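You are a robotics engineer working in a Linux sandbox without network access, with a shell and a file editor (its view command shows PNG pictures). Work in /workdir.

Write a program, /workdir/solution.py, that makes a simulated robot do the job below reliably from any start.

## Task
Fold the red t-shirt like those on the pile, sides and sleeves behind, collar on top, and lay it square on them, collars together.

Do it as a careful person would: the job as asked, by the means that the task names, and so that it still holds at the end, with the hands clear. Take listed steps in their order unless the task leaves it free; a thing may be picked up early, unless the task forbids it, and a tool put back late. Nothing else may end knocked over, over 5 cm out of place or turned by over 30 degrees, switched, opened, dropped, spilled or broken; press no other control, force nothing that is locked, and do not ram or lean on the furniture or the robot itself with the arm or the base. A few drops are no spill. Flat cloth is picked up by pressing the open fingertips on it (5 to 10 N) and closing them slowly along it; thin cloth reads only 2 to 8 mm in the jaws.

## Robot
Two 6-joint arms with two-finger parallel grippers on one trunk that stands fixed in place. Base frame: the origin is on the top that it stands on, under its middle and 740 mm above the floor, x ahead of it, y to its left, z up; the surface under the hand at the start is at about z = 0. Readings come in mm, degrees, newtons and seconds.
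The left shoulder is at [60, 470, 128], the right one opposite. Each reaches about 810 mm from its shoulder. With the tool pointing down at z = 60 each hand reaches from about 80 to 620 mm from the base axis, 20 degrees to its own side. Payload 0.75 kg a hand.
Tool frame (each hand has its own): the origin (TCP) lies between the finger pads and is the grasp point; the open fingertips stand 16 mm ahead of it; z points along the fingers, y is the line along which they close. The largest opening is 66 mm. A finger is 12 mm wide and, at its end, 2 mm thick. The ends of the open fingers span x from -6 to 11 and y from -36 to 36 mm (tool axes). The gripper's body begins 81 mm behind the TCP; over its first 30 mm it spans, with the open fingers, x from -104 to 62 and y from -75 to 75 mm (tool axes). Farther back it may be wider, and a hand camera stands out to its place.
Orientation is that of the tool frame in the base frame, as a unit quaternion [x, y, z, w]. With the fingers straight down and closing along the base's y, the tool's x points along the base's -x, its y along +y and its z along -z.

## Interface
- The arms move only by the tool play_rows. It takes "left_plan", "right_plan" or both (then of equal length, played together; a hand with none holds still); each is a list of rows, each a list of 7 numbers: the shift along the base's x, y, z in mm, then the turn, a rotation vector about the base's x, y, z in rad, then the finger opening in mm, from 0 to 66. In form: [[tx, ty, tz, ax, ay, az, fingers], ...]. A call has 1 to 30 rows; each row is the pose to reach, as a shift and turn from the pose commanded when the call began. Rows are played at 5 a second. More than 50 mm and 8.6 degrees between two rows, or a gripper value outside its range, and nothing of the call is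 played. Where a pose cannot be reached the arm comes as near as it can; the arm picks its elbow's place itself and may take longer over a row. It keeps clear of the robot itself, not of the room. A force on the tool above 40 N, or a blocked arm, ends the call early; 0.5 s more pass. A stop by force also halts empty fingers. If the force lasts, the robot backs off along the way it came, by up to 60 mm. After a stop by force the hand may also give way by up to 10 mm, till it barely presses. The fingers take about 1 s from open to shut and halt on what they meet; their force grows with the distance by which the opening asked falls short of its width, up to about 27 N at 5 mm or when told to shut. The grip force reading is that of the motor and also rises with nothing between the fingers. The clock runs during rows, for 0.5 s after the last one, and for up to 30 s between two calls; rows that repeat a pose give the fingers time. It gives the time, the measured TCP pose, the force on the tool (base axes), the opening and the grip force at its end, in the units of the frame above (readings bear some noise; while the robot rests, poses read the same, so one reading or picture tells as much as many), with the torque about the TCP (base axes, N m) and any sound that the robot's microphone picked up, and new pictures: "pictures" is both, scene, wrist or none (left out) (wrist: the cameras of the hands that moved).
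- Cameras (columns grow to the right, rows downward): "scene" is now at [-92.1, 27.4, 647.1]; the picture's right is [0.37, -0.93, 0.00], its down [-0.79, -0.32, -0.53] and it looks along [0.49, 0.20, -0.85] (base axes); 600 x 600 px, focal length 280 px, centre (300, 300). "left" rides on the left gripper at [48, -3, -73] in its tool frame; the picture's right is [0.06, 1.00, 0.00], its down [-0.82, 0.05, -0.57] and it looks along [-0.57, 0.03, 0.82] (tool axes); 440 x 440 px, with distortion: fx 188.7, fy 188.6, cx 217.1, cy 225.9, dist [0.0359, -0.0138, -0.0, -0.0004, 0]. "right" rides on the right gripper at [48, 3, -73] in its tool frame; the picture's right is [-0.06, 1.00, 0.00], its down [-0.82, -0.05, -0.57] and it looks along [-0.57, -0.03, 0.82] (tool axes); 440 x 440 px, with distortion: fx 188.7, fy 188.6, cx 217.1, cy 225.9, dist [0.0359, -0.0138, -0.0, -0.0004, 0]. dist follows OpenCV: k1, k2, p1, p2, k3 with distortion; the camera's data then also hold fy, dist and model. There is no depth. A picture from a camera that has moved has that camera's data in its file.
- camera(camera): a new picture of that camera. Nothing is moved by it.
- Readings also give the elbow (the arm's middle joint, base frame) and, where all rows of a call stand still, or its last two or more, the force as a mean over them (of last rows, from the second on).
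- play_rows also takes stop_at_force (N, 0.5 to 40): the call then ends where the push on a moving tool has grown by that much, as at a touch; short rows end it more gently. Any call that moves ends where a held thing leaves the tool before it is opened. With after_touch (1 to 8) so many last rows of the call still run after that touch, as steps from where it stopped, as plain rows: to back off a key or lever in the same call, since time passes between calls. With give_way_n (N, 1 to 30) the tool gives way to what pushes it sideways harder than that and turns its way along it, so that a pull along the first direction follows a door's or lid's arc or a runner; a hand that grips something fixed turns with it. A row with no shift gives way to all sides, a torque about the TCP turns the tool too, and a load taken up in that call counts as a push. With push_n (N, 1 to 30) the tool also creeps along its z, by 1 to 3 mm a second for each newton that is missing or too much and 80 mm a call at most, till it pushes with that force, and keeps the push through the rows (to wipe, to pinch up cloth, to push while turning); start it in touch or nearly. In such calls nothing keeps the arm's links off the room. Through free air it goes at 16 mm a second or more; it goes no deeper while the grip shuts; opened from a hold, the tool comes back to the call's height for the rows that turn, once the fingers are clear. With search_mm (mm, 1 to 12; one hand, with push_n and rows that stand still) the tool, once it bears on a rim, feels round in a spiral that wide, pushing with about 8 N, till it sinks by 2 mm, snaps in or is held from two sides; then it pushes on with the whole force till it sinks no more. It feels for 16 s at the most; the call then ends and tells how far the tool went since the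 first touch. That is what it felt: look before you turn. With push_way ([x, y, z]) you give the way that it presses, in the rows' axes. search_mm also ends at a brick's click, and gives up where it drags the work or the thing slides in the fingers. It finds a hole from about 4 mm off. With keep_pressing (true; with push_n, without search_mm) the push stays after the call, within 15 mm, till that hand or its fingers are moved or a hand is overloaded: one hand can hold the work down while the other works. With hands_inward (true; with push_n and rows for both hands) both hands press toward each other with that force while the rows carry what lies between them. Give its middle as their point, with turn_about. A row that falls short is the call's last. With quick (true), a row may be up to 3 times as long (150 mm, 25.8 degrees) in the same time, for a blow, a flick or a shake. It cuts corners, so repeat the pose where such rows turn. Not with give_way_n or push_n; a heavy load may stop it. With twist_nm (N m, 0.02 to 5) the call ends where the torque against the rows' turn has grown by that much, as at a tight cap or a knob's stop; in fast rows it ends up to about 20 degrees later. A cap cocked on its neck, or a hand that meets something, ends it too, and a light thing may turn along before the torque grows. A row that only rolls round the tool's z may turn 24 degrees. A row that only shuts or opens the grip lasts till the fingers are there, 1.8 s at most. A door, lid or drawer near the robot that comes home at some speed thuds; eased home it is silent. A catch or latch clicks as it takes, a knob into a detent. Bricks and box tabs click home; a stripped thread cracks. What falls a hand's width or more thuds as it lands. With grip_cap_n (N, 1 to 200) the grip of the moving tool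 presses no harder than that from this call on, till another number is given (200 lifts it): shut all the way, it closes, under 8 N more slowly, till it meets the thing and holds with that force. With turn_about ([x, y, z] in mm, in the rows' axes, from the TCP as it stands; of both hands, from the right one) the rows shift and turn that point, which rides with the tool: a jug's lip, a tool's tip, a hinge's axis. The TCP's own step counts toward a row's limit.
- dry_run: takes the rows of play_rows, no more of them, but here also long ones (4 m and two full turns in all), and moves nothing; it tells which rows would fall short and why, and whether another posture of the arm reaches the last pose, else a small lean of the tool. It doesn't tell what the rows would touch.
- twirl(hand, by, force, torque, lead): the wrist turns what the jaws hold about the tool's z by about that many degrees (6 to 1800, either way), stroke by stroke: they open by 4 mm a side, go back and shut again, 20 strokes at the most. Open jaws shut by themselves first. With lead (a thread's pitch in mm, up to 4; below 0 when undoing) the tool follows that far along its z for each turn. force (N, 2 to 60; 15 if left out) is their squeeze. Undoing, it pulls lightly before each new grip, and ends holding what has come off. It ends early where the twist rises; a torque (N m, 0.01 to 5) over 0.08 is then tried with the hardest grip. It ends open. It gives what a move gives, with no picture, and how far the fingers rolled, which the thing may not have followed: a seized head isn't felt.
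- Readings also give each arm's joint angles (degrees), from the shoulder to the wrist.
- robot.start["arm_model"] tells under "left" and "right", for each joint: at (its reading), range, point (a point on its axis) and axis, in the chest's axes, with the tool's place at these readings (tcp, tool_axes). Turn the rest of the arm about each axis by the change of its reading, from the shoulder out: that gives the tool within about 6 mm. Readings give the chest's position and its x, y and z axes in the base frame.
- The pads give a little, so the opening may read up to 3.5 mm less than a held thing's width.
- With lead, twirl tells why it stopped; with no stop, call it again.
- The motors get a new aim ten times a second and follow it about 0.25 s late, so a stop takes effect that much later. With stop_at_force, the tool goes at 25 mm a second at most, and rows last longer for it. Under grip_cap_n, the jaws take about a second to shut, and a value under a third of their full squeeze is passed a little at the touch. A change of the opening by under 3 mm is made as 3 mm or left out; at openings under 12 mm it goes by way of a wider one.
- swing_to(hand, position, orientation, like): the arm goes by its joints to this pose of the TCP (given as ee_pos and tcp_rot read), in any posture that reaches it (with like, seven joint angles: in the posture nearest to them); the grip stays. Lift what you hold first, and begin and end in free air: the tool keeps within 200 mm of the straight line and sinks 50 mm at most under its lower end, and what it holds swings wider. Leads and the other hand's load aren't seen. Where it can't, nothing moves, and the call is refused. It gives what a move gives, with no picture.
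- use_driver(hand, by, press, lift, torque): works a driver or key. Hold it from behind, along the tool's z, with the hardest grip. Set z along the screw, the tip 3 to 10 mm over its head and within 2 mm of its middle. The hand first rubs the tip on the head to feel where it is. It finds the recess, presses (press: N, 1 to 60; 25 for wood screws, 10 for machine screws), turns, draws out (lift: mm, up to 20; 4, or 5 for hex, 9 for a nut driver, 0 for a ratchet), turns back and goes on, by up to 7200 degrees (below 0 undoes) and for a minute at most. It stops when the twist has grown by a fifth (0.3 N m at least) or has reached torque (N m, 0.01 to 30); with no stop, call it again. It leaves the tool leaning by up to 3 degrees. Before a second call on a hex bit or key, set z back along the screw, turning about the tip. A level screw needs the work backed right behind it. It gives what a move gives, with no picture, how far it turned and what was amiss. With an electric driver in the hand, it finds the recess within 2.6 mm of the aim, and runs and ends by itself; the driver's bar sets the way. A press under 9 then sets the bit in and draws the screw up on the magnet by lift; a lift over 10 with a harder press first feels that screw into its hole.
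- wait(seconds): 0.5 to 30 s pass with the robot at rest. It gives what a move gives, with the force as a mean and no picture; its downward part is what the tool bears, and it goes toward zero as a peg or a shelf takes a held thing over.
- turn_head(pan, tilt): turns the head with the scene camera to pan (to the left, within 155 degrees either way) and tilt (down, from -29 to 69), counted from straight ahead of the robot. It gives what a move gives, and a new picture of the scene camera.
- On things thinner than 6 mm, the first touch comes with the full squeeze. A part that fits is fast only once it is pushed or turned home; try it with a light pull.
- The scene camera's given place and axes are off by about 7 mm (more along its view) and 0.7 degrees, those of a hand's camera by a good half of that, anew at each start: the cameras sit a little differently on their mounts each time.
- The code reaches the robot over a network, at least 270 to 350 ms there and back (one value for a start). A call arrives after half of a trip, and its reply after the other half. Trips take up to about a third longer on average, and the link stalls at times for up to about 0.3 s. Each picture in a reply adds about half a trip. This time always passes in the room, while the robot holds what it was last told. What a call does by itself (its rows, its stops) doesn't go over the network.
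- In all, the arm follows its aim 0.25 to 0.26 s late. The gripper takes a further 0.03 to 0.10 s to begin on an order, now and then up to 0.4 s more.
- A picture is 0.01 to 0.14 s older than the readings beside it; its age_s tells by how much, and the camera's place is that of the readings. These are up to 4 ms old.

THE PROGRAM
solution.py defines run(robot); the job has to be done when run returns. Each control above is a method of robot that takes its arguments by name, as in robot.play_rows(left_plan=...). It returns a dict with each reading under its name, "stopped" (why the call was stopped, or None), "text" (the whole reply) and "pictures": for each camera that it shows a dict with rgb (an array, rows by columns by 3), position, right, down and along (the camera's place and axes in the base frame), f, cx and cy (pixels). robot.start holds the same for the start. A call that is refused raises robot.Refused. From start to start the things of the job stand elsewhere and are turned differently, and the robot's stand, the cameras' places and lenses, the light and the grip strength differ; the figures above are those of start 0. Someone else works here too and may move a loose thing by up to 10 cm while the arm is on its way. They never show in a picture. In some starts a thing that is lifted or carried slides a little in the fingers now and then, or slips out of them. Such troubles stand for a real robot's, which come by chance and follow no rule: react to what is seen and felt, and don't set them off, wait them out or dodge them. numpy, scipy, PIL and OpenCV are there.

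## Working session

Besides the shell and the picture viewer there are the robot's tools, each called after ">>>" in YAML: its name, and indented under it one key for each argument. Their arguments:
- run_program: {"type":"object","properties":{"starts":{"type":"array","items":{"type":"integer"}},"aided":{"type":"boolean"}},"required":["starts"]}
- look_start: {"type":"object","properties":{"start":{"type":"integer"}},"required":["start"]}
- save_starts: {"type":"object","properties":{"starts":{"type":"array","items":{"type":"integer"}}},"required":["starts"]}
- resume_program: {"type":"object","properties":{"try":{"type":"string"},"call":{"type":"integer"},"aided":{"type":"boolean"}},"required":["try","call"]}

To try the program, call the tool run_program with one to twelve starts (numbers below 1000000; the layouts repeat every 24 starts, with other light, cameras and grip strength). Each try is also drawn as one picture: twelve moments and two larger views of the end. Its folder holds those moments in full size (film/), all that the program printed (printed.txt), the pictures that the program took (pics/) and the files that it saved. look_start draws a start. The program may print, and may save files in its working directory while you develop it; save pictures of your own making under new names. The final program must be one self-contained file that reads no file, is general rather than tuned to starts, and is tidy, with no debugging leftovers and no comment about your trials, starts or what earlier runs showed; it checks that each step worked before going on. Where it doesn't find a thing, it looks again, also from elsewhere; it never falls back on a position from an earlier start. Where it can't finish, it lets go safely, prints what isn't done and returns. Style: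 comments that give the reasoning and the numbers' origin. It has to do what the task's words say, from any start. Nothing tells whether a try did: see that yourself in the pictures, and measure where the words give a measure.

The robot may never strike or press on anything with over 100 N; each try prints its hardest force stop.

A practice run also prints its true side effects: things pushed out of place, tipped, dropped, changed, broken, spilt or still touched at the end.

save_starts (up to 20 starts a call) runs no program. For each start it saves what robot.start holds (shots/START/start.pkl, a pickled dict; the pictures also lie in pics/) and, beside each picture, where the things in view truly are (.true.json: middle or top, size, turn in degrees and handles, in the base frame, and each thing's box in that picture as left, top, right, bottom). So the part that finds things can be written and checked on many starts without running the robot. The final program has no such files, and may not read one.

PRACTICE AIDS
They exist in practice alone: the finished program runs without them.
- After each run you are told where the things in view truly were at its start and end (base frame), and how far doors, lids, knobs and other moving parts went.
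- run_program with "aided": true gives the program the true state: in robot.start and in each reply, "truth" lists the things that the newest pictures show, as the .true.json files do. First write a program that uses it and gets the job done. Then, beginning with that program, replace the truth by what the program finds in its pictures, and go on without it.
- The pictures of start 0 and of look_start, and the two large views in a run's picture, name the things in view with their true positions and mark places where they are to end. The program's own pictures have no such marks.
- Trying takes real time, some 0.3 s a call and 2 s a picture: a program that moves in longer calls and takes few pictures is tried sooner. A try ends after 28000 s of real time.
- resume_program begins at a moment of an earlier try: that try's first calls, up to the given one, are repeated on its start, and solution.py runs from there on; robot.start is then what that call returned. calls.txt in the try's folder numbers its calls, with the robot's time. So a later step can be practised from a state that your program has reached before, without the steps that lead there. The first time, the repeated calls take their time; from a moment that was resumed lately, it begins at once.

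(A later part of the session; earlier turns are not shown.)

View /workdir/out/a.png

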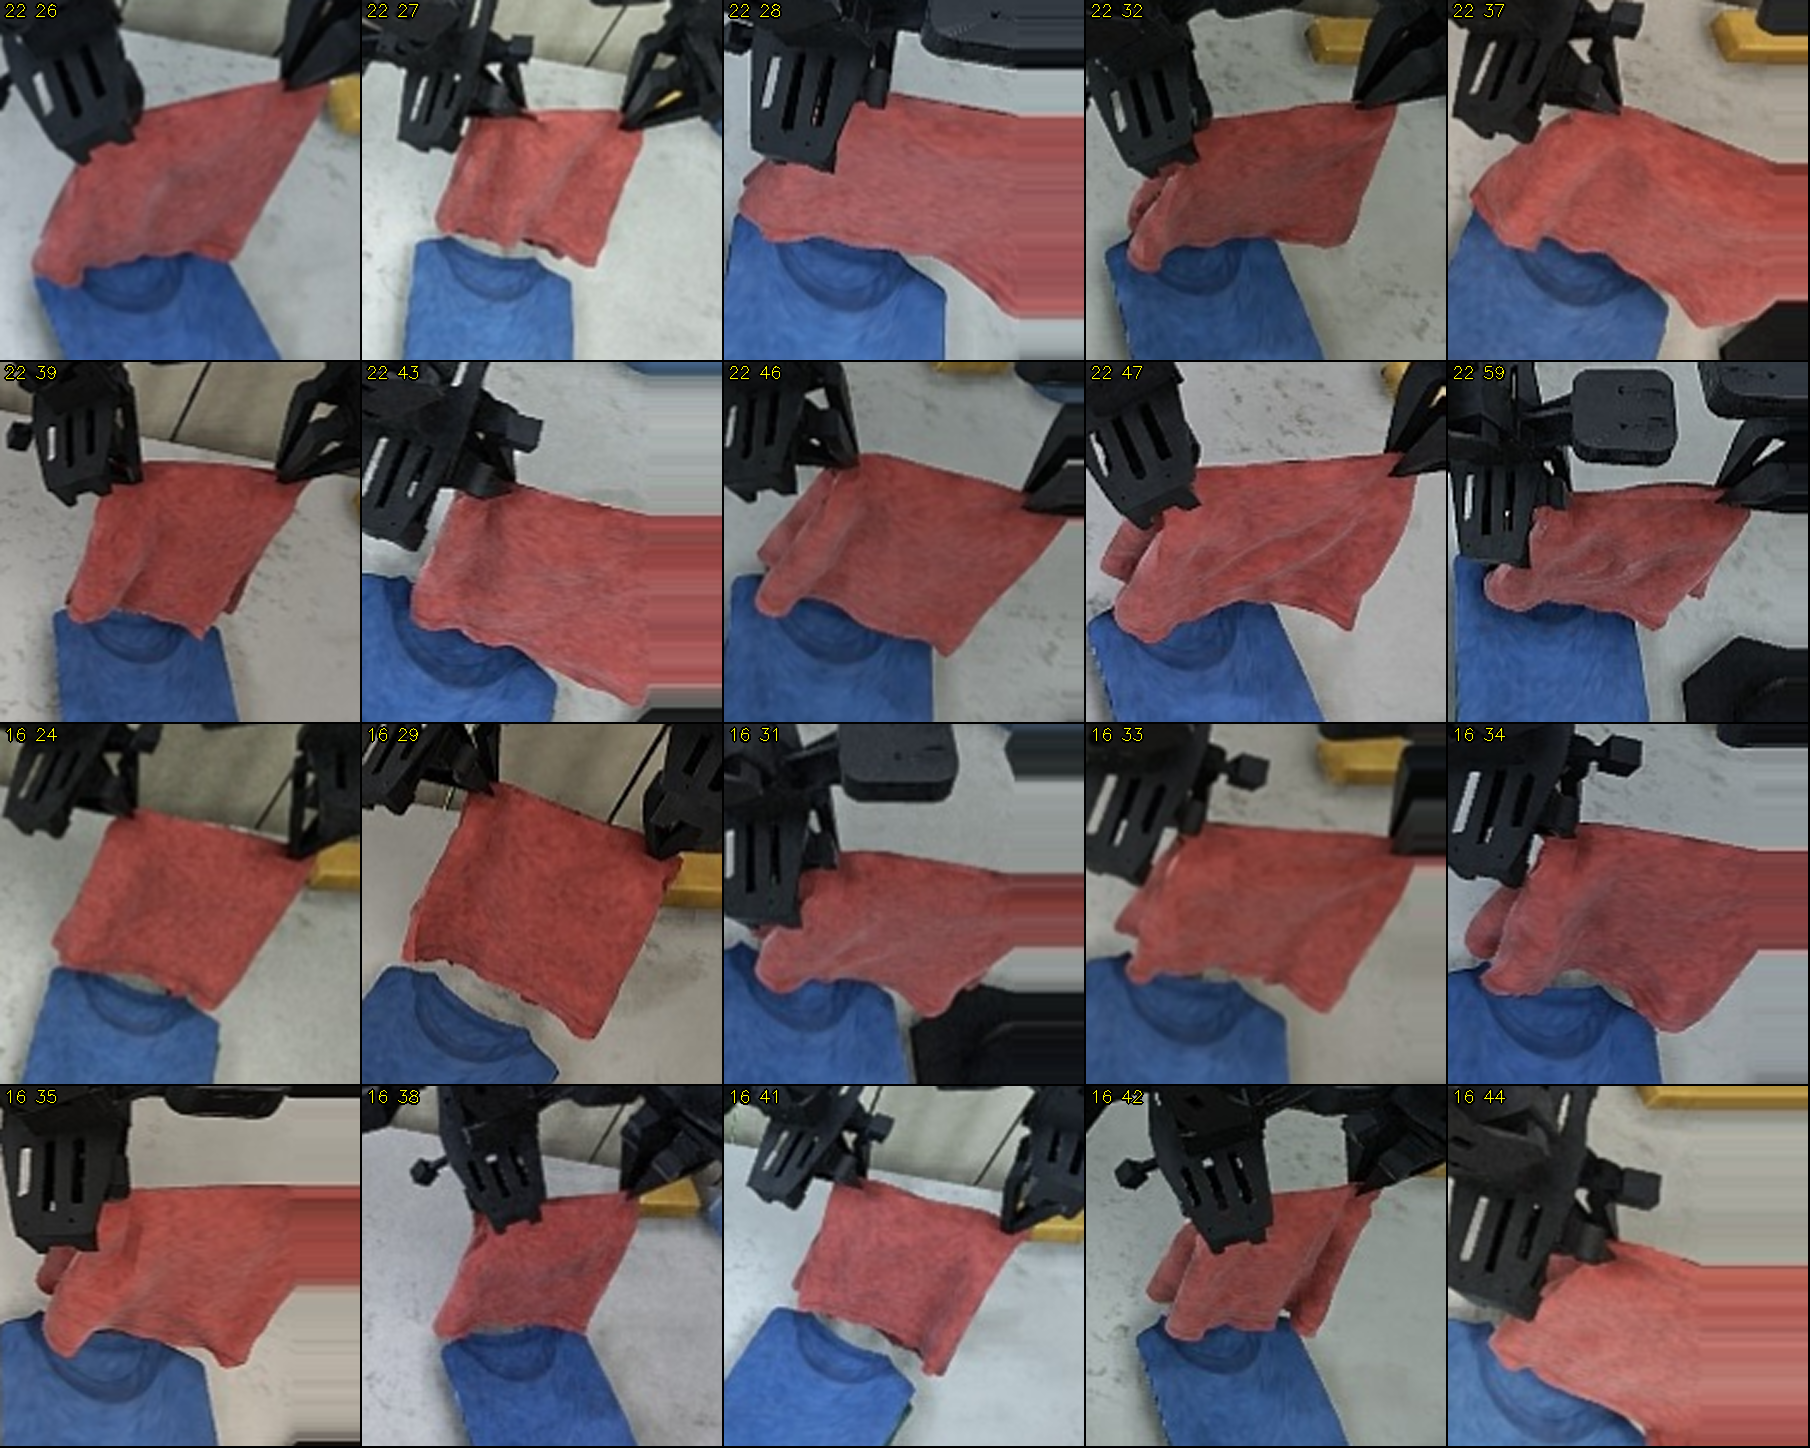

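```bash
cd /workdir; ls; wc -l src/*; cat src/a_head.py src/b_motion.py
```

```text
__pycache__
dev
out
pics
runs
shots
solution.py
src
start0
tools
   46 src/a_head.py
  259 src/b_motion.py
  179 src/c_vision.py
  137 src/d_shapes.py
  250 src/e_skills.py
  255 src/f_spread.py
  289 src/g_fold.py
   76 src/y_debug.py
   25 src/z_exp.py
   28 src/z_probe.py
   21 src/z_res.py
 1565 total
"""Folds the red t-shirt like those on the pile and lays it on them.

Lengths are in mm and angles in degrees, in the base frame unless said otherwise.
"""
import itertools
import math

import cv2
import numpy as np
from scipy import ndimage, optimize
from scipy.spatial.transform import Rotation

LEFT, RIGHT = HANDS = ('left', 'right')
OTHER = {LEFT: RIGHT, RIGHT: LEFT}
SIDE = {LEFT: 1, RIGHT: -1}


class Setback(Exception):
    """A step did not work, but the shirt can be taken up again."""


def unit(v):
    v = np.asarray(v, float)
    return v / (np.linalg.norm(v) + 1e-9)


def way(angle):
    return np.array([math.cos(math.radians(angle)), math.sin(math.radians(angle))])


def azimuth(v):
    return math.degrees(math.atan2(v[1], v[0]))


def wrap(angle, period=360):
    return (angle + period / 2) % period - period / 2


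def dist(a, b):
    return float(np.linalg.norm(np.asarray(a, float)[:2] - np.asarray(b, float)[:2]))


def at(xy, z):
    return np.array([xy[0], xy[1], z], float)


# ---------------------------------------------------------------- arms

SHOULDER = {LEFT: np.array([60., 470, 128]), RIGHT: np.array([60., -470, 128])}
UPPER_ARM, FOREARM, WRIST_TO_TCP = 306, 300, 200   # from robot.start['arm_model']
TCP_TO_TIP = 16
MAX_WRIST_REACH = 586   # leaves the elbow bent by 30 degrees
WRIST_PITCH = 14, 116   # straight, the wrist has to flip; its joint ends at 126
MAX_ROLL = 168          # the joint ends at 175
DOWN = Rotation.from_quat([0, 1, 0, 0])
# The hand's rail, its block, its camera and its wrist, as [x, y, z, radius] in tool axes.
HAND_BALLS = np.array([[0, 46, -84, 36], [0, -46, -84, 36], [-83, 10, -110, 29], [-83, -10, -110, 29],
                       [44, 0, -84, 22], [0, 0, -140, 36], [0, 0, -200, 42]], float)
BALL_PAIRS = HAND_BALLS[:, 3] + HAND_BALLS[:, 3:]
FOREARM_RADIUS = 50
# The robot's own parts, as dry_run finds them: [radius, height] of an arm's foot and
# shoulder and of the pole's foot; the head's pole leans back.
ARM_FOOT, POLE_FOOT, POLE_RADIUS, POLE_SLOPE = ([100, 95], [65, 180]), [50, 85], 22, -0.18
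LEAST_ROOM, HANDS_APART = 14, 22   # a hand may truly lie 10 mm from where it is read
WALL_DOUBT = 12   # how much nearer the wall may be than it looks


def bearing(hand, p):
    return azimuth(np.asarray(p)[:2] - SHOULDER[hand][:2])


def radius(hand, p):
    return dist(p, SHOULDER[hand])


def norms(vectors):
    return np.linalg.norm(vectors, axis=-1)


def square_grid(half, step):
    marks = np.arange(-half, half + 1, step)
    return np.stack(np.meshgrid(marks, marks), -1).reshape(-1, 2)


def leaning(lean):
    lean = np.radians(lean)
    return Rotation.from_rotvec(np.stack([lean[..., 1], -lean[..., 0], 0 * lean[..., 0]], -1))


class Room:
    """What the arms must keep off: the wall's x and the frame of the pile."""
    wall, pile = 1000, None

    def floor(self, points):
        """How high the table is built up below points, with a hand's breadth round the pile."""
        if self.pile is None:
            return 0
        off = np.abs(self.pile.local(points) - [FOLDED_LENGTH / 2, 0]) - [FOLDED_LENGTH / 2, FOLDED_WIDTH / 2]
        return (PILE_HEIGHT - 6) * (off.max(-1) < 25)   # the pile is soft, so less room will do


class Pose:
    """A hand's pose. tip is the point between the fingertips; yaw is the heading of the
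    tool's -x, so the jaws close along yaw + 90; lean is how many degrees the fingers
    swing out of the vertical, toward x and y."""

    def __init__(self, hand, tip, yaw, lean=(0, 0), gap=0):
        self.hand, self.tip, self.gap = hand, np.array(tip, float), gap
        self.bearing = bearing(hand, tip)
        self.yaw, self.lean = yaw, np.array(lean, float)

    @classmethod
    def read(cls, hand, reply, gap):
        rotation = Rotation.from_quat(reply[hand + '_tcp_rot'])
        fingers = rotation.apply([0, 0, 1])
        lean = math.degrees(math.acos(np.clip(-fingers[2], -1, 1))) * unit(fingers[:2])
        pose = cls(hand, np.array(reply[hand + '_ee_pos']) + TCP_TO_TIP * fingers, 0, lean, gap)
        heading = azimuth((leaning(lean).inv() * rotation).apply([-1, 0, 0]))
        pose.yaw = pose.bearing + wrap(heading - pose.bearing)
        return pose

    def rotation(self, lean=None):
        return leaning(self.lean if lean is None else lean) * (Rotation.from_rotvec([0, 0, math.radians(self.yaw)]) * DOWN)

    def tcp(self):
        return self.tip - self.rotation().apply([0, 0, TCP_TO_TIP])

    def balls(self, lean=None):
        """The middles of HAND_BALLS, for one lean or for many."""
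        offsets = HAND_BALLS[:, :3] - [0, 0, TCP_TO_TIP]
        return self.tip + np.einsum('...ij,kj->...ki', self.rotation(lean).as_matrix(), offsets)

    def margins(self, leans, room):
        """For each lean: what the arm has to spare in reach (mm) and wrist angle (degrees),
        and the least gap between the arm and the room or the robot itself."""
        balls, shoulder = self.balls(leans), SHOULDER[self.hand]
        wrist = balls[:, -1]
        fingers, span = (self.tip - wrist) / (TCP_TO_TIP + WRIST_TO_TCP), wrist - shoulder
        slope = np.arctan2(norms(span[:, :2]), span[:, 2]) + np.arccos(np.minimum(norms(span) / (UPPER_ARM + FOREARM), 1))
        outward = span[:, :2] / norms(span[:, :2])[:, None]
        forearm, inward = (np.c_[np.sin(a)[:, None] * outward, np.cos(a)] for a in (slope, slope + np.pi / 2))
        pitch = np.degrees(np.arccos(np.clip((forearm * fingers).sum(1), -1, 1)))
        bent = np.degrees(np.arcsin(np.clip((inward * fingers).sum(1), -1, 1)))
        seen_from_tool = self.rotation(leans).inv().apply(forearm)
        turned = self.yaw - self.bearing
        roll = turned + wrap(np.degrees(np.arctan2(-seen_from_tool[:, 1], -seen_from_tool[:, 0])) - turned)
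        spare = np.min([MAX_WRIST_REACH - norms(span), WRIST_PITCH[1] - pitch, bent - WRIST_PITCH[0],
                        MAX_ROLL + 3 - np.abs(roll)], axis=0)

        marks = np.arange(45, FOREARM, 45)
        balls = np.concatenate([balls, wrist[:, None] - marks[:, None] * forearm[:, None]], 1)
        x, y, z = np.moveaxis(balls, -1, 0)
        post = lambda away, size: np.maximum(away - size[0], z - size[1])
        before_pole = x - POLE_SLOPE * z   # an arm must not look for a way round behind it
        gaps = [room.wall - WALL_DOUBT - x, z - np.maximum(min(self.tip[2], PILE_HEIGHT), room.floor(balls)),
                np.hypot(np.maximum(before_pole, 0), y) + np.minimum(before_pole, 0) * (np.abs(y) < 45) - POLE_RADIUS,
                post(np.hypot(x, y), POLE_FOOT), *(post(norms(balls[..., :2] - shoulder[:2]), size) for size in ARM_FOOT)]
        return spare, (np.min(gaps, axis=0) - np.r_[HAND_BALLS[:, 3], [FOREARM_RADIUS] * len(marks)]).min(1)

    def leaned_clear(self, room):
        """The same pose, leaning just so much more as it takes to reach and to keep clear."""
        best = self.lean
        for offsets in (np.zeros((1, 2)), square_grid(96, 6), square_grid(5, 1)):
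            leans = best + offsets
            spare, clear = self.margins(leans, room)
            cost = norms(leans - self.lean) + 10 * np.maximum(0, -spare) + 3 * np.maximum(0, LEAST_ROOM - clear)
            if cost.min() == 0:
                return self
            best = leans[np.argmin(cost)]
        return Pose(self.hand, self.tip, self.yaw, best, self.gap)

    def toward(self, goal, part, swing=False):
        """Part of the way to the goal: straight, or swinging round the arm's foot."""
        mix = lambda a, b: a + part * (b - a)
        tip = mix(self.tip, goal.tip)
        if swing:
            out = mix(radius(self.hand, self.tip), radius(self.hand, goal.tip))
            tip[:2] = SHOULDER[self.hand][:2] + out * way(mix(self.bearing, goal.bearing))
        pose = Pose(self.hand, tip, mix(self.yaw, goal.yaw), mix(self.lean, goal.lean), goal.gap)
        pose.yaw = pose.bearing + np.clip(pose.yaw - pose.bearing, -MAX_ROLL, MAX_ROLL)
        return pose

    def moved(self, by=0, lean=0):
        return Pose(self.hand, self.tip + by, self.yaw, self.lean + lean, self.gap)


def kept_clear(row, room):
    """The row with each hand clear of the room, and the wrists splayed just so far as
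    it takes to keep the hands off each other."""
    if len(row) == 1:
        return {h: pose.leaned_clear(room) for h, pose in row.items()}
    apart, tried = unit((row[LEFT].tip - row[RIGHT].tip)[:2]), []
    for splay in range(0, 41, 4):
        tried.append({h: row[h].moved(lean=-SIDE[h] * splay * apart).leaned_clear(room) for h in HANDS})
        if hands_gap(tried[-1]) >= HANDS_APART:
            break
    return max(tried, key=hands_gap)


def hands_gap(row):
    return (norms(row[LEFT].balls()[:, None] - row[RIGHT].balls()) - BALL_PAIRS).min()


def to(tip=None, yaw=None, lean=None, gap=None, by=None):
    """A hand's goal in one leg of a move; what is left out stays as it is. A new tip
    brings the fingers as upright as the arm allows, unless a lean is given."""
    return dict(tip=tip, yaw=yaw, lean=lean, gap=gap, by=by)


def to_pose(pose):
    return to(pose.tip, pose.yaw, pose.lean, pose.gap)


class Leg:
    """A stretch of a move: the hands' goals, at what mean speed, in how many rows at least.
    With swing the hands go round the arms' feet; with taut they keep their distance."""

    def __init__(self, goals=None, speed=500, rows=1, ease=False, swing=False, taut=False):
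        self.goals, self.speed, self.rows = goals or {}, speed, rows
        self.ease, self.swing, self.taut = ease, swing, taut

    def between(self, start, end, part):
        row = {h: start[h].toward(end[h], part, self.swing) for h in start}
        if self.taut:
            span = lambda poses: poses[LEFT].tip - poses[RIGHT].tip
            length = (1 - part) * np.linalg.norm(span(start)) + part * np.linalg.norm(span(end))
            short = length * unit(span(row)) - span(row)
            row = {h: row[h].moved(SIDE[h] * short / 2) for h in row}
        return row


class Arms:
    """Turns legs into rows. The soft joints rest off their command, so each move is
    reckoned from the measured pose and the error does not add up."""

    def __init__(self, robot):
        self.robot, self.reply, self.room = robot, robot.start, Room()
        self.gap = {h: float(np.clip(robot.start[h + '_grip_width'], 0, 66)) for h in HANDS}

    def pose(self, hand):
        return Pose.read(hand, self.reply, self.gap[hand])

    def holds(self, hand):
        """Shut on nothing the jaws read 0.0; on cloth, 1 mm and more."""
        return self.gap[hand] == 0 and 0.3 < self.reply[hand + '_grip_width'] < 25

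    def thickness(self, hand):
        """What the jaws hold, as it reads in a firm grip; in a light one it reads 0.6 mm more."""
        return self.reply[hand + '_grip_width'] - 0.6 * (self.reply[hand + '_finger_force'] < 12)

    def goal_pose(self, now, goal):
        pick = lambda key, default: default if goal[key] is None else goal[key]
        tip = pick('tip', now.tip + pick('by', 0))
        pose = Pose(now.hand, tip, pick('yaw', now.yaw), pick('lean', now.lean if goal['tip'] is None else (0, 0)),
                    pick('gap', now.gap))
        return pose.toward(pose, 1).leaned_clear(self.room)

    def leg_rows(self, start, end, leg, quick):
        max_step, max_turn = (140, 22) if quick else (46, 8)   # a little under the rows' limits

        def steps(a, b):
            turn = lambda h: math.degrees((b[h].rotation() * a[h].rotation().inv()).magnitude())
            return math.ceil(max(max(np.linalg.norm(b[h].tcp() - a[h].tcp()) / max_step, turn(h) / max_turn,
                                     abs(b[h].yaw - a[h].yaw) / max_turn, 1) for h in a))
        length = max(np.linalg.norm(end[h].tip - start[h].tip) for h in start)
        parts = np.linspace(0, 1, 1 + max(leg.rows, math.ceil(5 * length / leg.speed), steps(start, end)))[1:]
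        rows = [start]
        for part in (1 - np.cos(np.pi * parts)) / 2 if leg.ease else parts:
            last, row = rows[-1], kept_clear(leg.between(start, end, part), self.room)
            count = steps(last, row)
            rows += [{h: last[h].toward(row[h], k / count) for h in row} for k in range(1, count + 1)]
        return rows[1:]

    def move(self, *legs, pictures=None, **options):
        """Plays the legs; tells whether they were played to the end."""
        quick = not options
        hands = [h for h in HANDS if any(h in leg.goals for leg in legs)]
        now, rows = {h: self.pose(h) for h in hands}, []
        anchor = now
        for leg in legs:
            end = {h: self.goal_pose(now[h], leg.goals.get(h, to())) for h in hands}
            rows += self.leg_rows(now, kept_clear(end, self.room), leg, quick)
            now = rows[-1]
        while rows:
            played, rows = rows[:30], rows[30:]
            call = {h + '_plan': [[float(v) for v in (*(row[h].tcp() - anchor[h].tcp()),
                                                      *(row[h].rotation() * anchor[h].rotation().inv()).as_rotvec(),
                                                      row[h].gap)] for row in played] for h in hands}
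            if quick:
                call['quick'] = True
            if pictures and not rows:
                call['pictures'] = pictures
            try:
                self.reply = self.robot.play_rows(**call, **options)
            except self.robot.Refused:
                log('REFUSED')
                return False
            anchor = played[-1]
            self.gap.update({h: anchor[h].gap for h in hands})
            if self.reply['stopped'] or 'out of reach' in self.reply['text']:
                log('stopped', self.reply['stopped'], [l for l in self.reply['text'].split('\n') if 'reach' in l or 'stop' in l])
                return False
        return True
```

```bash
cd /workdir; cat src/g_fold.py
```

```text
# ---------------------------------------------------------------- folding

MARKS = np.array([70, 150, 230, 310, 390])   # where the width is measured, down from the neck
CREASES = np.interp(MARKS, [28, LENGTH], [SHOULDER_CREASE, HEM_CREASE])
BITE = 30   # how much of the hem, or of the half fold, is taken in the jaws


class Folder(Spreader):
    def __init__(self, robot):
        super().__init__(robot)
        self.landing_error = np.zeros(3)   # down, across and turn, in the pile's frame

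    def see(self, shape, guess, height, max_error, what):
        """Finds a shape at or near its expected frame; someone may have moved the shirt."""
        view = self.look(height)
        if not view.cloth.any():
            raise Setback('the shirt is out of sight')
        view.cloth = blobs(view.cloth)[0]
        matcher = Matcher(view.cloth, view.known, shape)
        moved = GRID[view.cloth].mean(0) - GRID[paint(guess.place(shape))].mean(0)
        guesses = [guess] + [Frame(guess.origin + moved, guess.angle + turn) for turn in (-12, 0, 12)]
        frame = min((matcher.polish(matcher.polish(f)) for f in guesses), key=matcher.cost)
        log('see', what, frame.origin.round(), round(frame.angle), 'from', guess.origin.round(), round(guess.angle), round(matcher.cost(frame), 1), log_extent(view.cloth, frame, 1, MARKS), log_extent(view.cloth, frame, 0, [-60, 0, 60]))
        snap(what.replace(' ', '_'), view, frame.place(shape), box=(600, -60, 540, -200))
        state(self, 'seen')
        if matcher.cost(frame) > max_error:
            raise Setback(what + ' did not come out right')
        return view, frame

    def best_place(self, shape, hold, angles, wish, usable=lambda frame: True):
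        """The frame in which a shape keeps clear of pile, pole, wall and the left arm's foot,
        with room for the left hand at its hold; wish gives the further cost of places."""
        from_pile = -depth_inside(paint(self.pile.place(FOLDED)))
        shape = resample(shape, 30)
        holds = square_grid(240, 8) + [200, 260]
        short = lambda need, have: np.maximum(0, need - have.reshape(len(holds), -1).min(1))
        best = []
        for angle in angles:
            turned = Frame([0, 0], angle)
            place = lambda p: holds[:, None] + turned.place(np.reshape(p, (-1, 2)) - hold)
            points = place(shape)
            cost = (4 * short(45, sample(from_pile, points)) + 3 * short(80, norms(points))
                    + 3 * short(130, norms(points - SHOULDER[LEFT][:2])) + 4 * short(200, norms(holds - SHOULDER[LEFT][:2]))
                    + 2 * short(55, self.table.far - points[..., 0]) + 0.15 * short(110, self.table.far - points[..., 0])
                    + 4 * short(30, points[..., 0] - self.table.near) + wish(place, angle))
            best.append((cost.min(), Frame(holds[np.argmin(cost)] - turned.place(hold), angle)))
        frames = [frame for _, frame in sorted(best, key=lambda pair: pair[0])]
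        return next(filter(usable, frames), frames[0])

    def lay_first_side(self):
        """Held by the ends of its crease, the first side hangs folded; drawn down toward the
        robot, the shirt comes to lie on its chest with that side on top."""
        span = dist(HEM_HOLD, SHOULDER_HOLD) + 18   # the soft arms need so much more to draw it taut
        frame = self.best_place(ONE_SIDE_IN, SHOULDER_HOLD, range(-112, -79, 4), lambda place, angle: (
            0.15 * norms(place([220, 0])[:, 0] - [280, 180]) + 0.3 * abs(angle + 92)))
        holds, outward = frame.place([SHOULDER_HOLD, HEM_HOLD]), frame.axes[1]
        # How high each hand is when the sleeve, or the hem's corner, meets the table.
        landing = np.array([SLEEVE_TIP[1] - SHOULDER_HOLD[1] - 22, HEM_CORNER[1] - HEM_HOLD[1]])

        def line(z):
            # The hands go back faster than they sink, which draws the cloth flat; a near wall cuts that short.
            ends = holds + (15 + V('draw', 1.12) * (min(z, landing[0]) - 12)) * outward
            ends[:, 0] = np.minimum(ends[:, 0], self.table.far - 42 - 0.5 * np.maximum(0, landing - z))
            return ends.mean(0), azimuth(ends[0] - ends[1])
        leg = lambda z, tilt, speed: Leg(self.both(*line(z), span, z, tilt), speed, taut=True)
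        middle, heading = line(landing[0])
        self.hang(middle - 20 * outward, span, heading, landing[0] + 75)
        state(self, 'hung %.0f' % self.span(), LEFT, RIGHT)
        self.carry(leg(landing[0] + 45, 0, 80), leg(landing[0], 0, 120), leg(landing[1], 8, 200), leg(150, 18, 220), leg(70, 30, 220))
        self.carry(leg(22, 30, 120), leg(12, 30, 60))
        state(self, 'laid %.0f' % self.span(), LEFT, RIGHT)
        self.let_go(LEFT, RIGHT)
        return frame

    @staticmethod
    def first_side_error(view, frame):
        return extent(view.cloth, frame, 1, MARKS)[:, 0] + CREASES

    def see_first_side(self, guess):
        view, frame = self.see(OPEN_SIDE, guess, 3, 5.8, 'the first side')
        # The shoulder spreads when the shirt is turned over, so there it had better be narrow than wide.
        too_narrow = self.first_side_error(view, frame)
        if too_narrow[:2].min() < -17 or np.abs(too_narrow).max() > 29:
            # A tilted hand gathers more cloth on one side, and will do so again.
            for hand, error in zip(HANDS, too_narrow[[0, -1]]):
                self.crease_error[hand] = np.clip(self.crease_error[hand] + error / 2, -10, 10)
            raise Setback('the first side is folded askew')
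        return view, frame

    def fold_second_side(self, view, frame):
        """Turns the far side over by its sleeve and its hem."""
        holds = {RIGHT: [419, 139], LEFT: [118, 226]}
        self.pinch(view, {h: Grip(frame.place(p), frame.angle + 90, 90, frame.angle - 90, slack=50) for h, p in holds.items()})
        outward = frame.axes[1]
        # The pinches draw the shirt 13 mm their way, and the sleeve's bend rolls in further.
        # A first side that is too wide is made up for in part, so that the collar stays near the middle.
        too_wide = max(0, -self.first_side_error(view, frame)[:2].mean())
        creases = {LEFT: SHOULDER_CREASE + V('sleeve_more', 21) - 0.7 * too_wide, RIGHT: HEM_CREASE + V('hem_more', 2)}
        legs = []
        for part in (0.15, 0.35, 0.5, 0.65, 0.85, 1):
            goals = {}
            for hand, (down, out) in holds.items():
                pose = self.arms.pose(hand)
                gathered = 6 + 14 * abs(way(pose.yaw + 90) @ outward)
                arm = out - creases[hand] - gathered
                across = creases[hand] + arm * math.cos(math.pi * part) + gathered * (1 - part) ** 2
                z = 0.8 * arm * math.sin(math.pi * part) + (18 if hand == RIGHT else 28) * min(1, 2 * part)
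                goals[hand] = to(self.aim(hand, frame.place([down, across]), z), lean=(1 - part) * pose.lean + part * 35 * outward)
            legs.append(Leg(goals, 160))
        self.carry(*legs[:-1])
        self.carry(legs[-1])
        state(self, 'flap', LEFT, RIGHT)
        self.let_go(LEFT, RIGHT)
        return Frame(frame.origin + 13 * outward, frame.angle)

    def see_strip(self, guess):
        view, frame = self.see(STRIP, guess, 8, 5.5, 'the second side')
        too_wide = np.diff(extent(view.cloth, frame, 1, MARKS))[:, 0] - 2 * CREASES
        if too_wide[:3].max() > 26 or too_wide.max() > 36 or too_wide[:3].min() < -28:
            raise Setback('the sides are not folded to the width of the pile')
        return view, frame

    def end_grips(self, frame, down, sides, inset, **how):
        """Grips near both corners of the far end, with the inner fingertips at `down`."""
        return {hand: Grip(frame.place([down + how['gap'] / 2, side - SIDE[hand] * inset]), frame.angle, frame.angle + 90,
                           frame.angle + 180 + 45 * SIDE[hand], slack=12, width=55, **how)
                for hand, side in zip(HANDS, sides[::-1])}

    def hem_grips(self, frame, down, sides):
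        # On a slanting strip the fold ends near the pole. There the right wrist cannot make
        # room, so the left hand must have its wide side away from it.
        heading = frame.angle + 90
        return self.end_grips(frame, down, sides, 17, gap=40, thick=12, least=ONE_PLY, heading=heading,
                              facing=heading if heading < 72 else None)

    def hem_in_reach(self, frame, spare):
        return all(self.choose_poses(self.hem_grips(Frame(frame.origin + off, frame.angle), LENGTH - BITE, [-HEM_CREASE, HEM_CREASE]))
                   for off in ([spare, 0], [0, spare], [0, -spare]))

    def turn_strip(self, view, frame):
        """Both hands reach both ends of the strip only if it points ahead. Two fingertips press
        on it and slide it round, the hem away from the robot, drawing it a little taut."""
        spots = {LEFT: np.array(V('spot', [95, 15])), RIGHT: np.array([350, -35])}
        reach = lambda place, points: norms(place(points) - SHOULDER[RIGHT][:2]).max(1)
        goal = self.best_place(STRIP, [44, 57], range(-36, 1, 4), lambda place, angle: (
            0.5 * np.maximum(600, reach(place, [[44, -57], [427, -57]])) + 0.3 * abs(angle)
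            + 2 * np.maximum(0, place([[427, -57], [427, 57]])[..., 0].max(1) - self.table.far + 104)
            + 0.3 * np.maximum(0, 70 - place([0, 0])[:, 0, 0])), lambda frame: self.hem_in_reach(frame, 10))
        frames = [frame]
        for part in (1 / 3, 2 / 3):
            middle = (1 - part) * frame.place([220, 0]) + part * goal.place([220, 0])
            frames.append(self.best_place(STRIP, spots[LEFT], [frame.angle + part * (goal.angle - frame.angle)],
                                          lambda place, angle: 0.5 * norms(place([220, 0])[:, 0] - middle)))
        frames.append(goal)
        goals = lambda k, z: {h: to(self.aim(h, frames[k].place(spots[h] - [SIDE[h] * 2.5 * k, 0]), z[h]),
                                    frames[k].angle + 90 * (h == RIGHT), gap=0) for h in HANDS}
        self.approach({h: self.arms.goal_pose(self.arms.pose(h), g) for h, g in goals(0, {LEFT: 50, RIGHT: 40}).items()})
        press = dict(push_n=5, push_way=[0, 0, -1])
        for hand in HANDS:
            self.arms.move(Leg({hand: goals(0, {LEFT: 28, RIGHT: 20})[hand]}, 50), Leg(rows=7), **press)
        z = {h: self.place_of(h)[2] for h in HANDS}
        self.arms.move(*(Leg(goals(k, z), 110, rows=3, taut=True) for k in range(1, len(frames))), **press)
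        state(self, 'slid', LEFT, RIGHT)
        self.arms.move(Leg({h: to(by=[0, 0, 60]) for h in HANDS}, 150))
        return goal

    def far_end(self, view, frame):
        """How far down the inner fingertips go to pinch the far end, and where its sides are."""
        sides = extent(view.cloth, frame, 1, [extent(view.cloth, frame, 0, [0])[0, 1] - 45])[0]
        return extent(view.cloth, frame, 0, sides + [21, -21])[:, 1].mean() - BITE, sides

    def fold_in_half(self, view, frame):
        """Lays the hem on the shoulders, which makes the shirt as long as those on the pile."""
        heading = frame.angle + 90
        down, sides = self.far_end(view, frame)
        self.pinch(view, self.hem_grips(frame, down, sides))
        span, across, last = self.span() + 4, sides.mean(), V('hem_at', 44) + BITE

        def leg(part, z, tilt, speed=180):
            return Leg(self.both(frame.place([down + part * (last - down), across * (1 - part)]), heading, span, z, tilt), speed)
        self.carry(leg(0.04, 50, 0, 120), leg(0.2, 125, 4), leg(0.45, 165, 14), leg(0.7, 145, 24), leg(0.88, 90, 30))
        self.carry(leg(0.97, 48, 33, 120), leg(1, 26, 33, 60))
        state(self, 'halved', LEFT, RIGHT)
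        log('leans', [(round(self.arms.pose(h).yaw), self.arms.pose(h).lean.round().tolist()) for h in HANDS], round(hands_gap({h: self.arms.pose(h) for h in HANDS})))
        self.let_go(LEFT, RIGHT)
        return Frame(frame.place([10, 0]), frame.angle)

    def see_package(self, guess):
        return self.see(FOLDED, guess, 15, 7, 'the half fold')

    def target(self):
        """Where to lay the shirt: on the pile, less what an earlier laying has missed it by."""
        middle = np.array([FOLDED_LENGTH / 2, 0])
        turned = Frame(self.pile.place(middle - self.landing_error[:2]), self.pile.angle - self.landing_error[2])
        return Frame(turned.place(-middle), turned.angle)

    def put_on_pile(self, view, frame):
        """Lifted by its fold and laid down toward the robot, the shirt turns over."""
        final = lambda: wrap(self.target().angle + 180) + 90
        ends = extent(view.cloth, frame, 0, [-53, 53]).mean(0)
        middle = extent(view.cloth, frame, 1, [60, 110, 160]).mean()
        down, sides = self.far_end(view, frame)
        # A flap that the jaws miss would sag and open the side, so they go well onto the upper half.
        self.pinch(view, self.end_grips(frame, down, sides, V('inset', 29), gap=44, thick=24, least=FOUR_PLIES, heading=final()))
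        span, across, hang = self.span() + 4, sides.mean(), down - ends[0]
        # The collar lands a little too far and is drawn flat, till the middles match.
        last = down - ends.mean() + FOLDED_LENGTH / 2 + V('further', 16)
        first = last - hang - V('drag', 6)
        here = lambda back, z: self.both(frame.place([down - back, across]), frame.angle + 90, span, z)
        over = lambda part, z, tilt=0: self.both(self.target().place([first + part * (last - first), middle - across - 3]), final(),
                                                 span, PILE_HEIGHT + z, tilt)
        self.carry(Leg(here(15, 70), 120), Leg(here(90, hang + 20), 160), Leg(here(90, hang + 105), 160),
                   Leg(over(0, hang + 65), 150, taut=True, ease=True), Leg(over(0, hang + 35), 60), pictures='scene')
        state(self, 'lifted', LEFT, RIGHT)
        snap_raw('lifted', self.picture())
        pile = self.pile_now(3.5)
        log('pile now', self.pile.local(pile.origin).round(), round(wrap(pile.angle - self.pile.angle)))
        if dist(pile.origin, self.pile.origin) > 20:   # someone has moved it meanwhile
            self.arms.room.pile = pile
            self.carry(Leg(over(0, hang + 35), 80, taut=True, ease=True))
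        self.carry(Leg(over(0, hang + 5), 60), Leg(over(0.3, 0.82 * hang, 10), 110),
                   Leg(over(0.62, 0.56 * hang, 25), 130), Leg(over(0.85, 0.34 * hang, 35), 130))
        self.carry(Leg(over(0.96, 38, 35), 100), Leg(over(1, V('final_z', 18), 35), 60), pictures='scene')
        state(self, 'placed %.0f %.0f' % (hang, last), LEFT, RIGHT)
        snap('held', self.look(PILE_HEIGHT + 21), self.pile.place(FOLDED), around=self.pile.place([108, 0]))
        log('leans', [self.arms.pose(h).lean.round() for h in HANDS], round(hands_gap({h: self.arms.pose(h) for h in HANDS})))
        self.let_go(LEFT, RIGHT)

    def check_on_pile(self):
        """Measures the shirt against the pile as it was seen before, with the task's tolerances."""
        state(self, 'end'); log_truth(self)
        view, frame = self.see(FOLDED, self.pile, PILE_HEIGHT + 21, 9, 'the shirt on the pile')
        sides = extent(view.cloth, frame, 1, np.arange(45, 195, 8))
        ends = extent(view.cloth, frame, 0, np.arange(-64, 65, 8))
        # The collar dips between the neck's corners; these mark the top edge.
        box = np.array([[np.percentile(ends[:, 0], 15), np.median(ends[:, 1])], np.median(sides, axis=0)])
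        wanted = np.array([[0, FOLDED_LENGTH], [-FOLDED_WIDTH / 2, FOLDED_WIDTH / 2]])
        box_corners = lambda spans: np.array(list(itertools.product(*spans)))
        off = self.pile.local(frame.place(box_corners(box))) - box_corners(wanted)
        points = frame.local(outline(view.cloth))
        proud = np.r_[box[:, 0] - points.min(0), points.max(0) - box[:, 1]]
        log('final size', np.diff(box - wanted).ravel().round(), 'turn', round(wrap(frame.angle - self.pile.angle)), 'off', off.round().T.tolist(), 'proud', proud.round())
        snap('final', view, self.pile.place(FOLDED), around=self.pile.place([108, 0]))
        snap_wrist(self)
        if not (np.abs(off).max() < 25 and np.abs(np.diff(box - wanted)).max() < 25):
            # Part of a miss is chance; the part that the arms' own errors make will come again.
            self.landing_error += 0.6 * np.clip([*off.mean(0), wrap(frame.angle - self.pile.angle)], [-20, -20, -8], [20, 20, 8])
            raise Setback('the shirt does not lie square on the pile')
        # The pile may have been moved meanwhile. Its side alone shows as a band of up to 15 mm.
        if (morph(view.blue, cv2.MORPH_OPEN, 15 + 25) & morph(view.cloth, cv2.MORPH_DILATE, 30)).any():
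            raise Setback('the shirt does not cover the pile')
        if proud.max() > 15:
            raise Setback('something sticks out of the folded shirt')
        if not shows_print(view, frame):
            raise Setback('the chest is not on top')
        # The sun lies straight below the collar.
        aside = frame.local(GRID[view.yellow & view.cloth].mean(0))[1] - box[1].mean()
        log('sun aside', round(aside))
        if abs(aside) > 25:
            raise Setback('the collar is not in the middle')

    def step(self, see, act, frame):
        """Looks whether the last step worked, and does the next; again if it spoilt nothing."""
        for tries_left in (2, 1, 0):
            view, frame = see(frame)
            try:
                frame = act(view, frame)
                self.stand_back()
                return frame
            except Setback as why:
                log('SETBACK in step', why)
                if not tries_left:
                    raise
                self.put_down()

    def fold(self):
        self.spread()
        frame = self.lay_first_side()
        self.stand_back()
        frame = self.step(self.see_first_side, self.fold_second_side, frame)
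        for _ in range(2):
            frame = self.step(self.see_strip, self.turn_strip, frame)
            if self.hem_in_reach(self.see_strip(frame)[1], 0):
                break
        frame = self.step(self.see_strip, self.fold_in_half, frame)
        self.step(self.see_package, self.put_on_pile, frame)
        self.check_on_pile()
```

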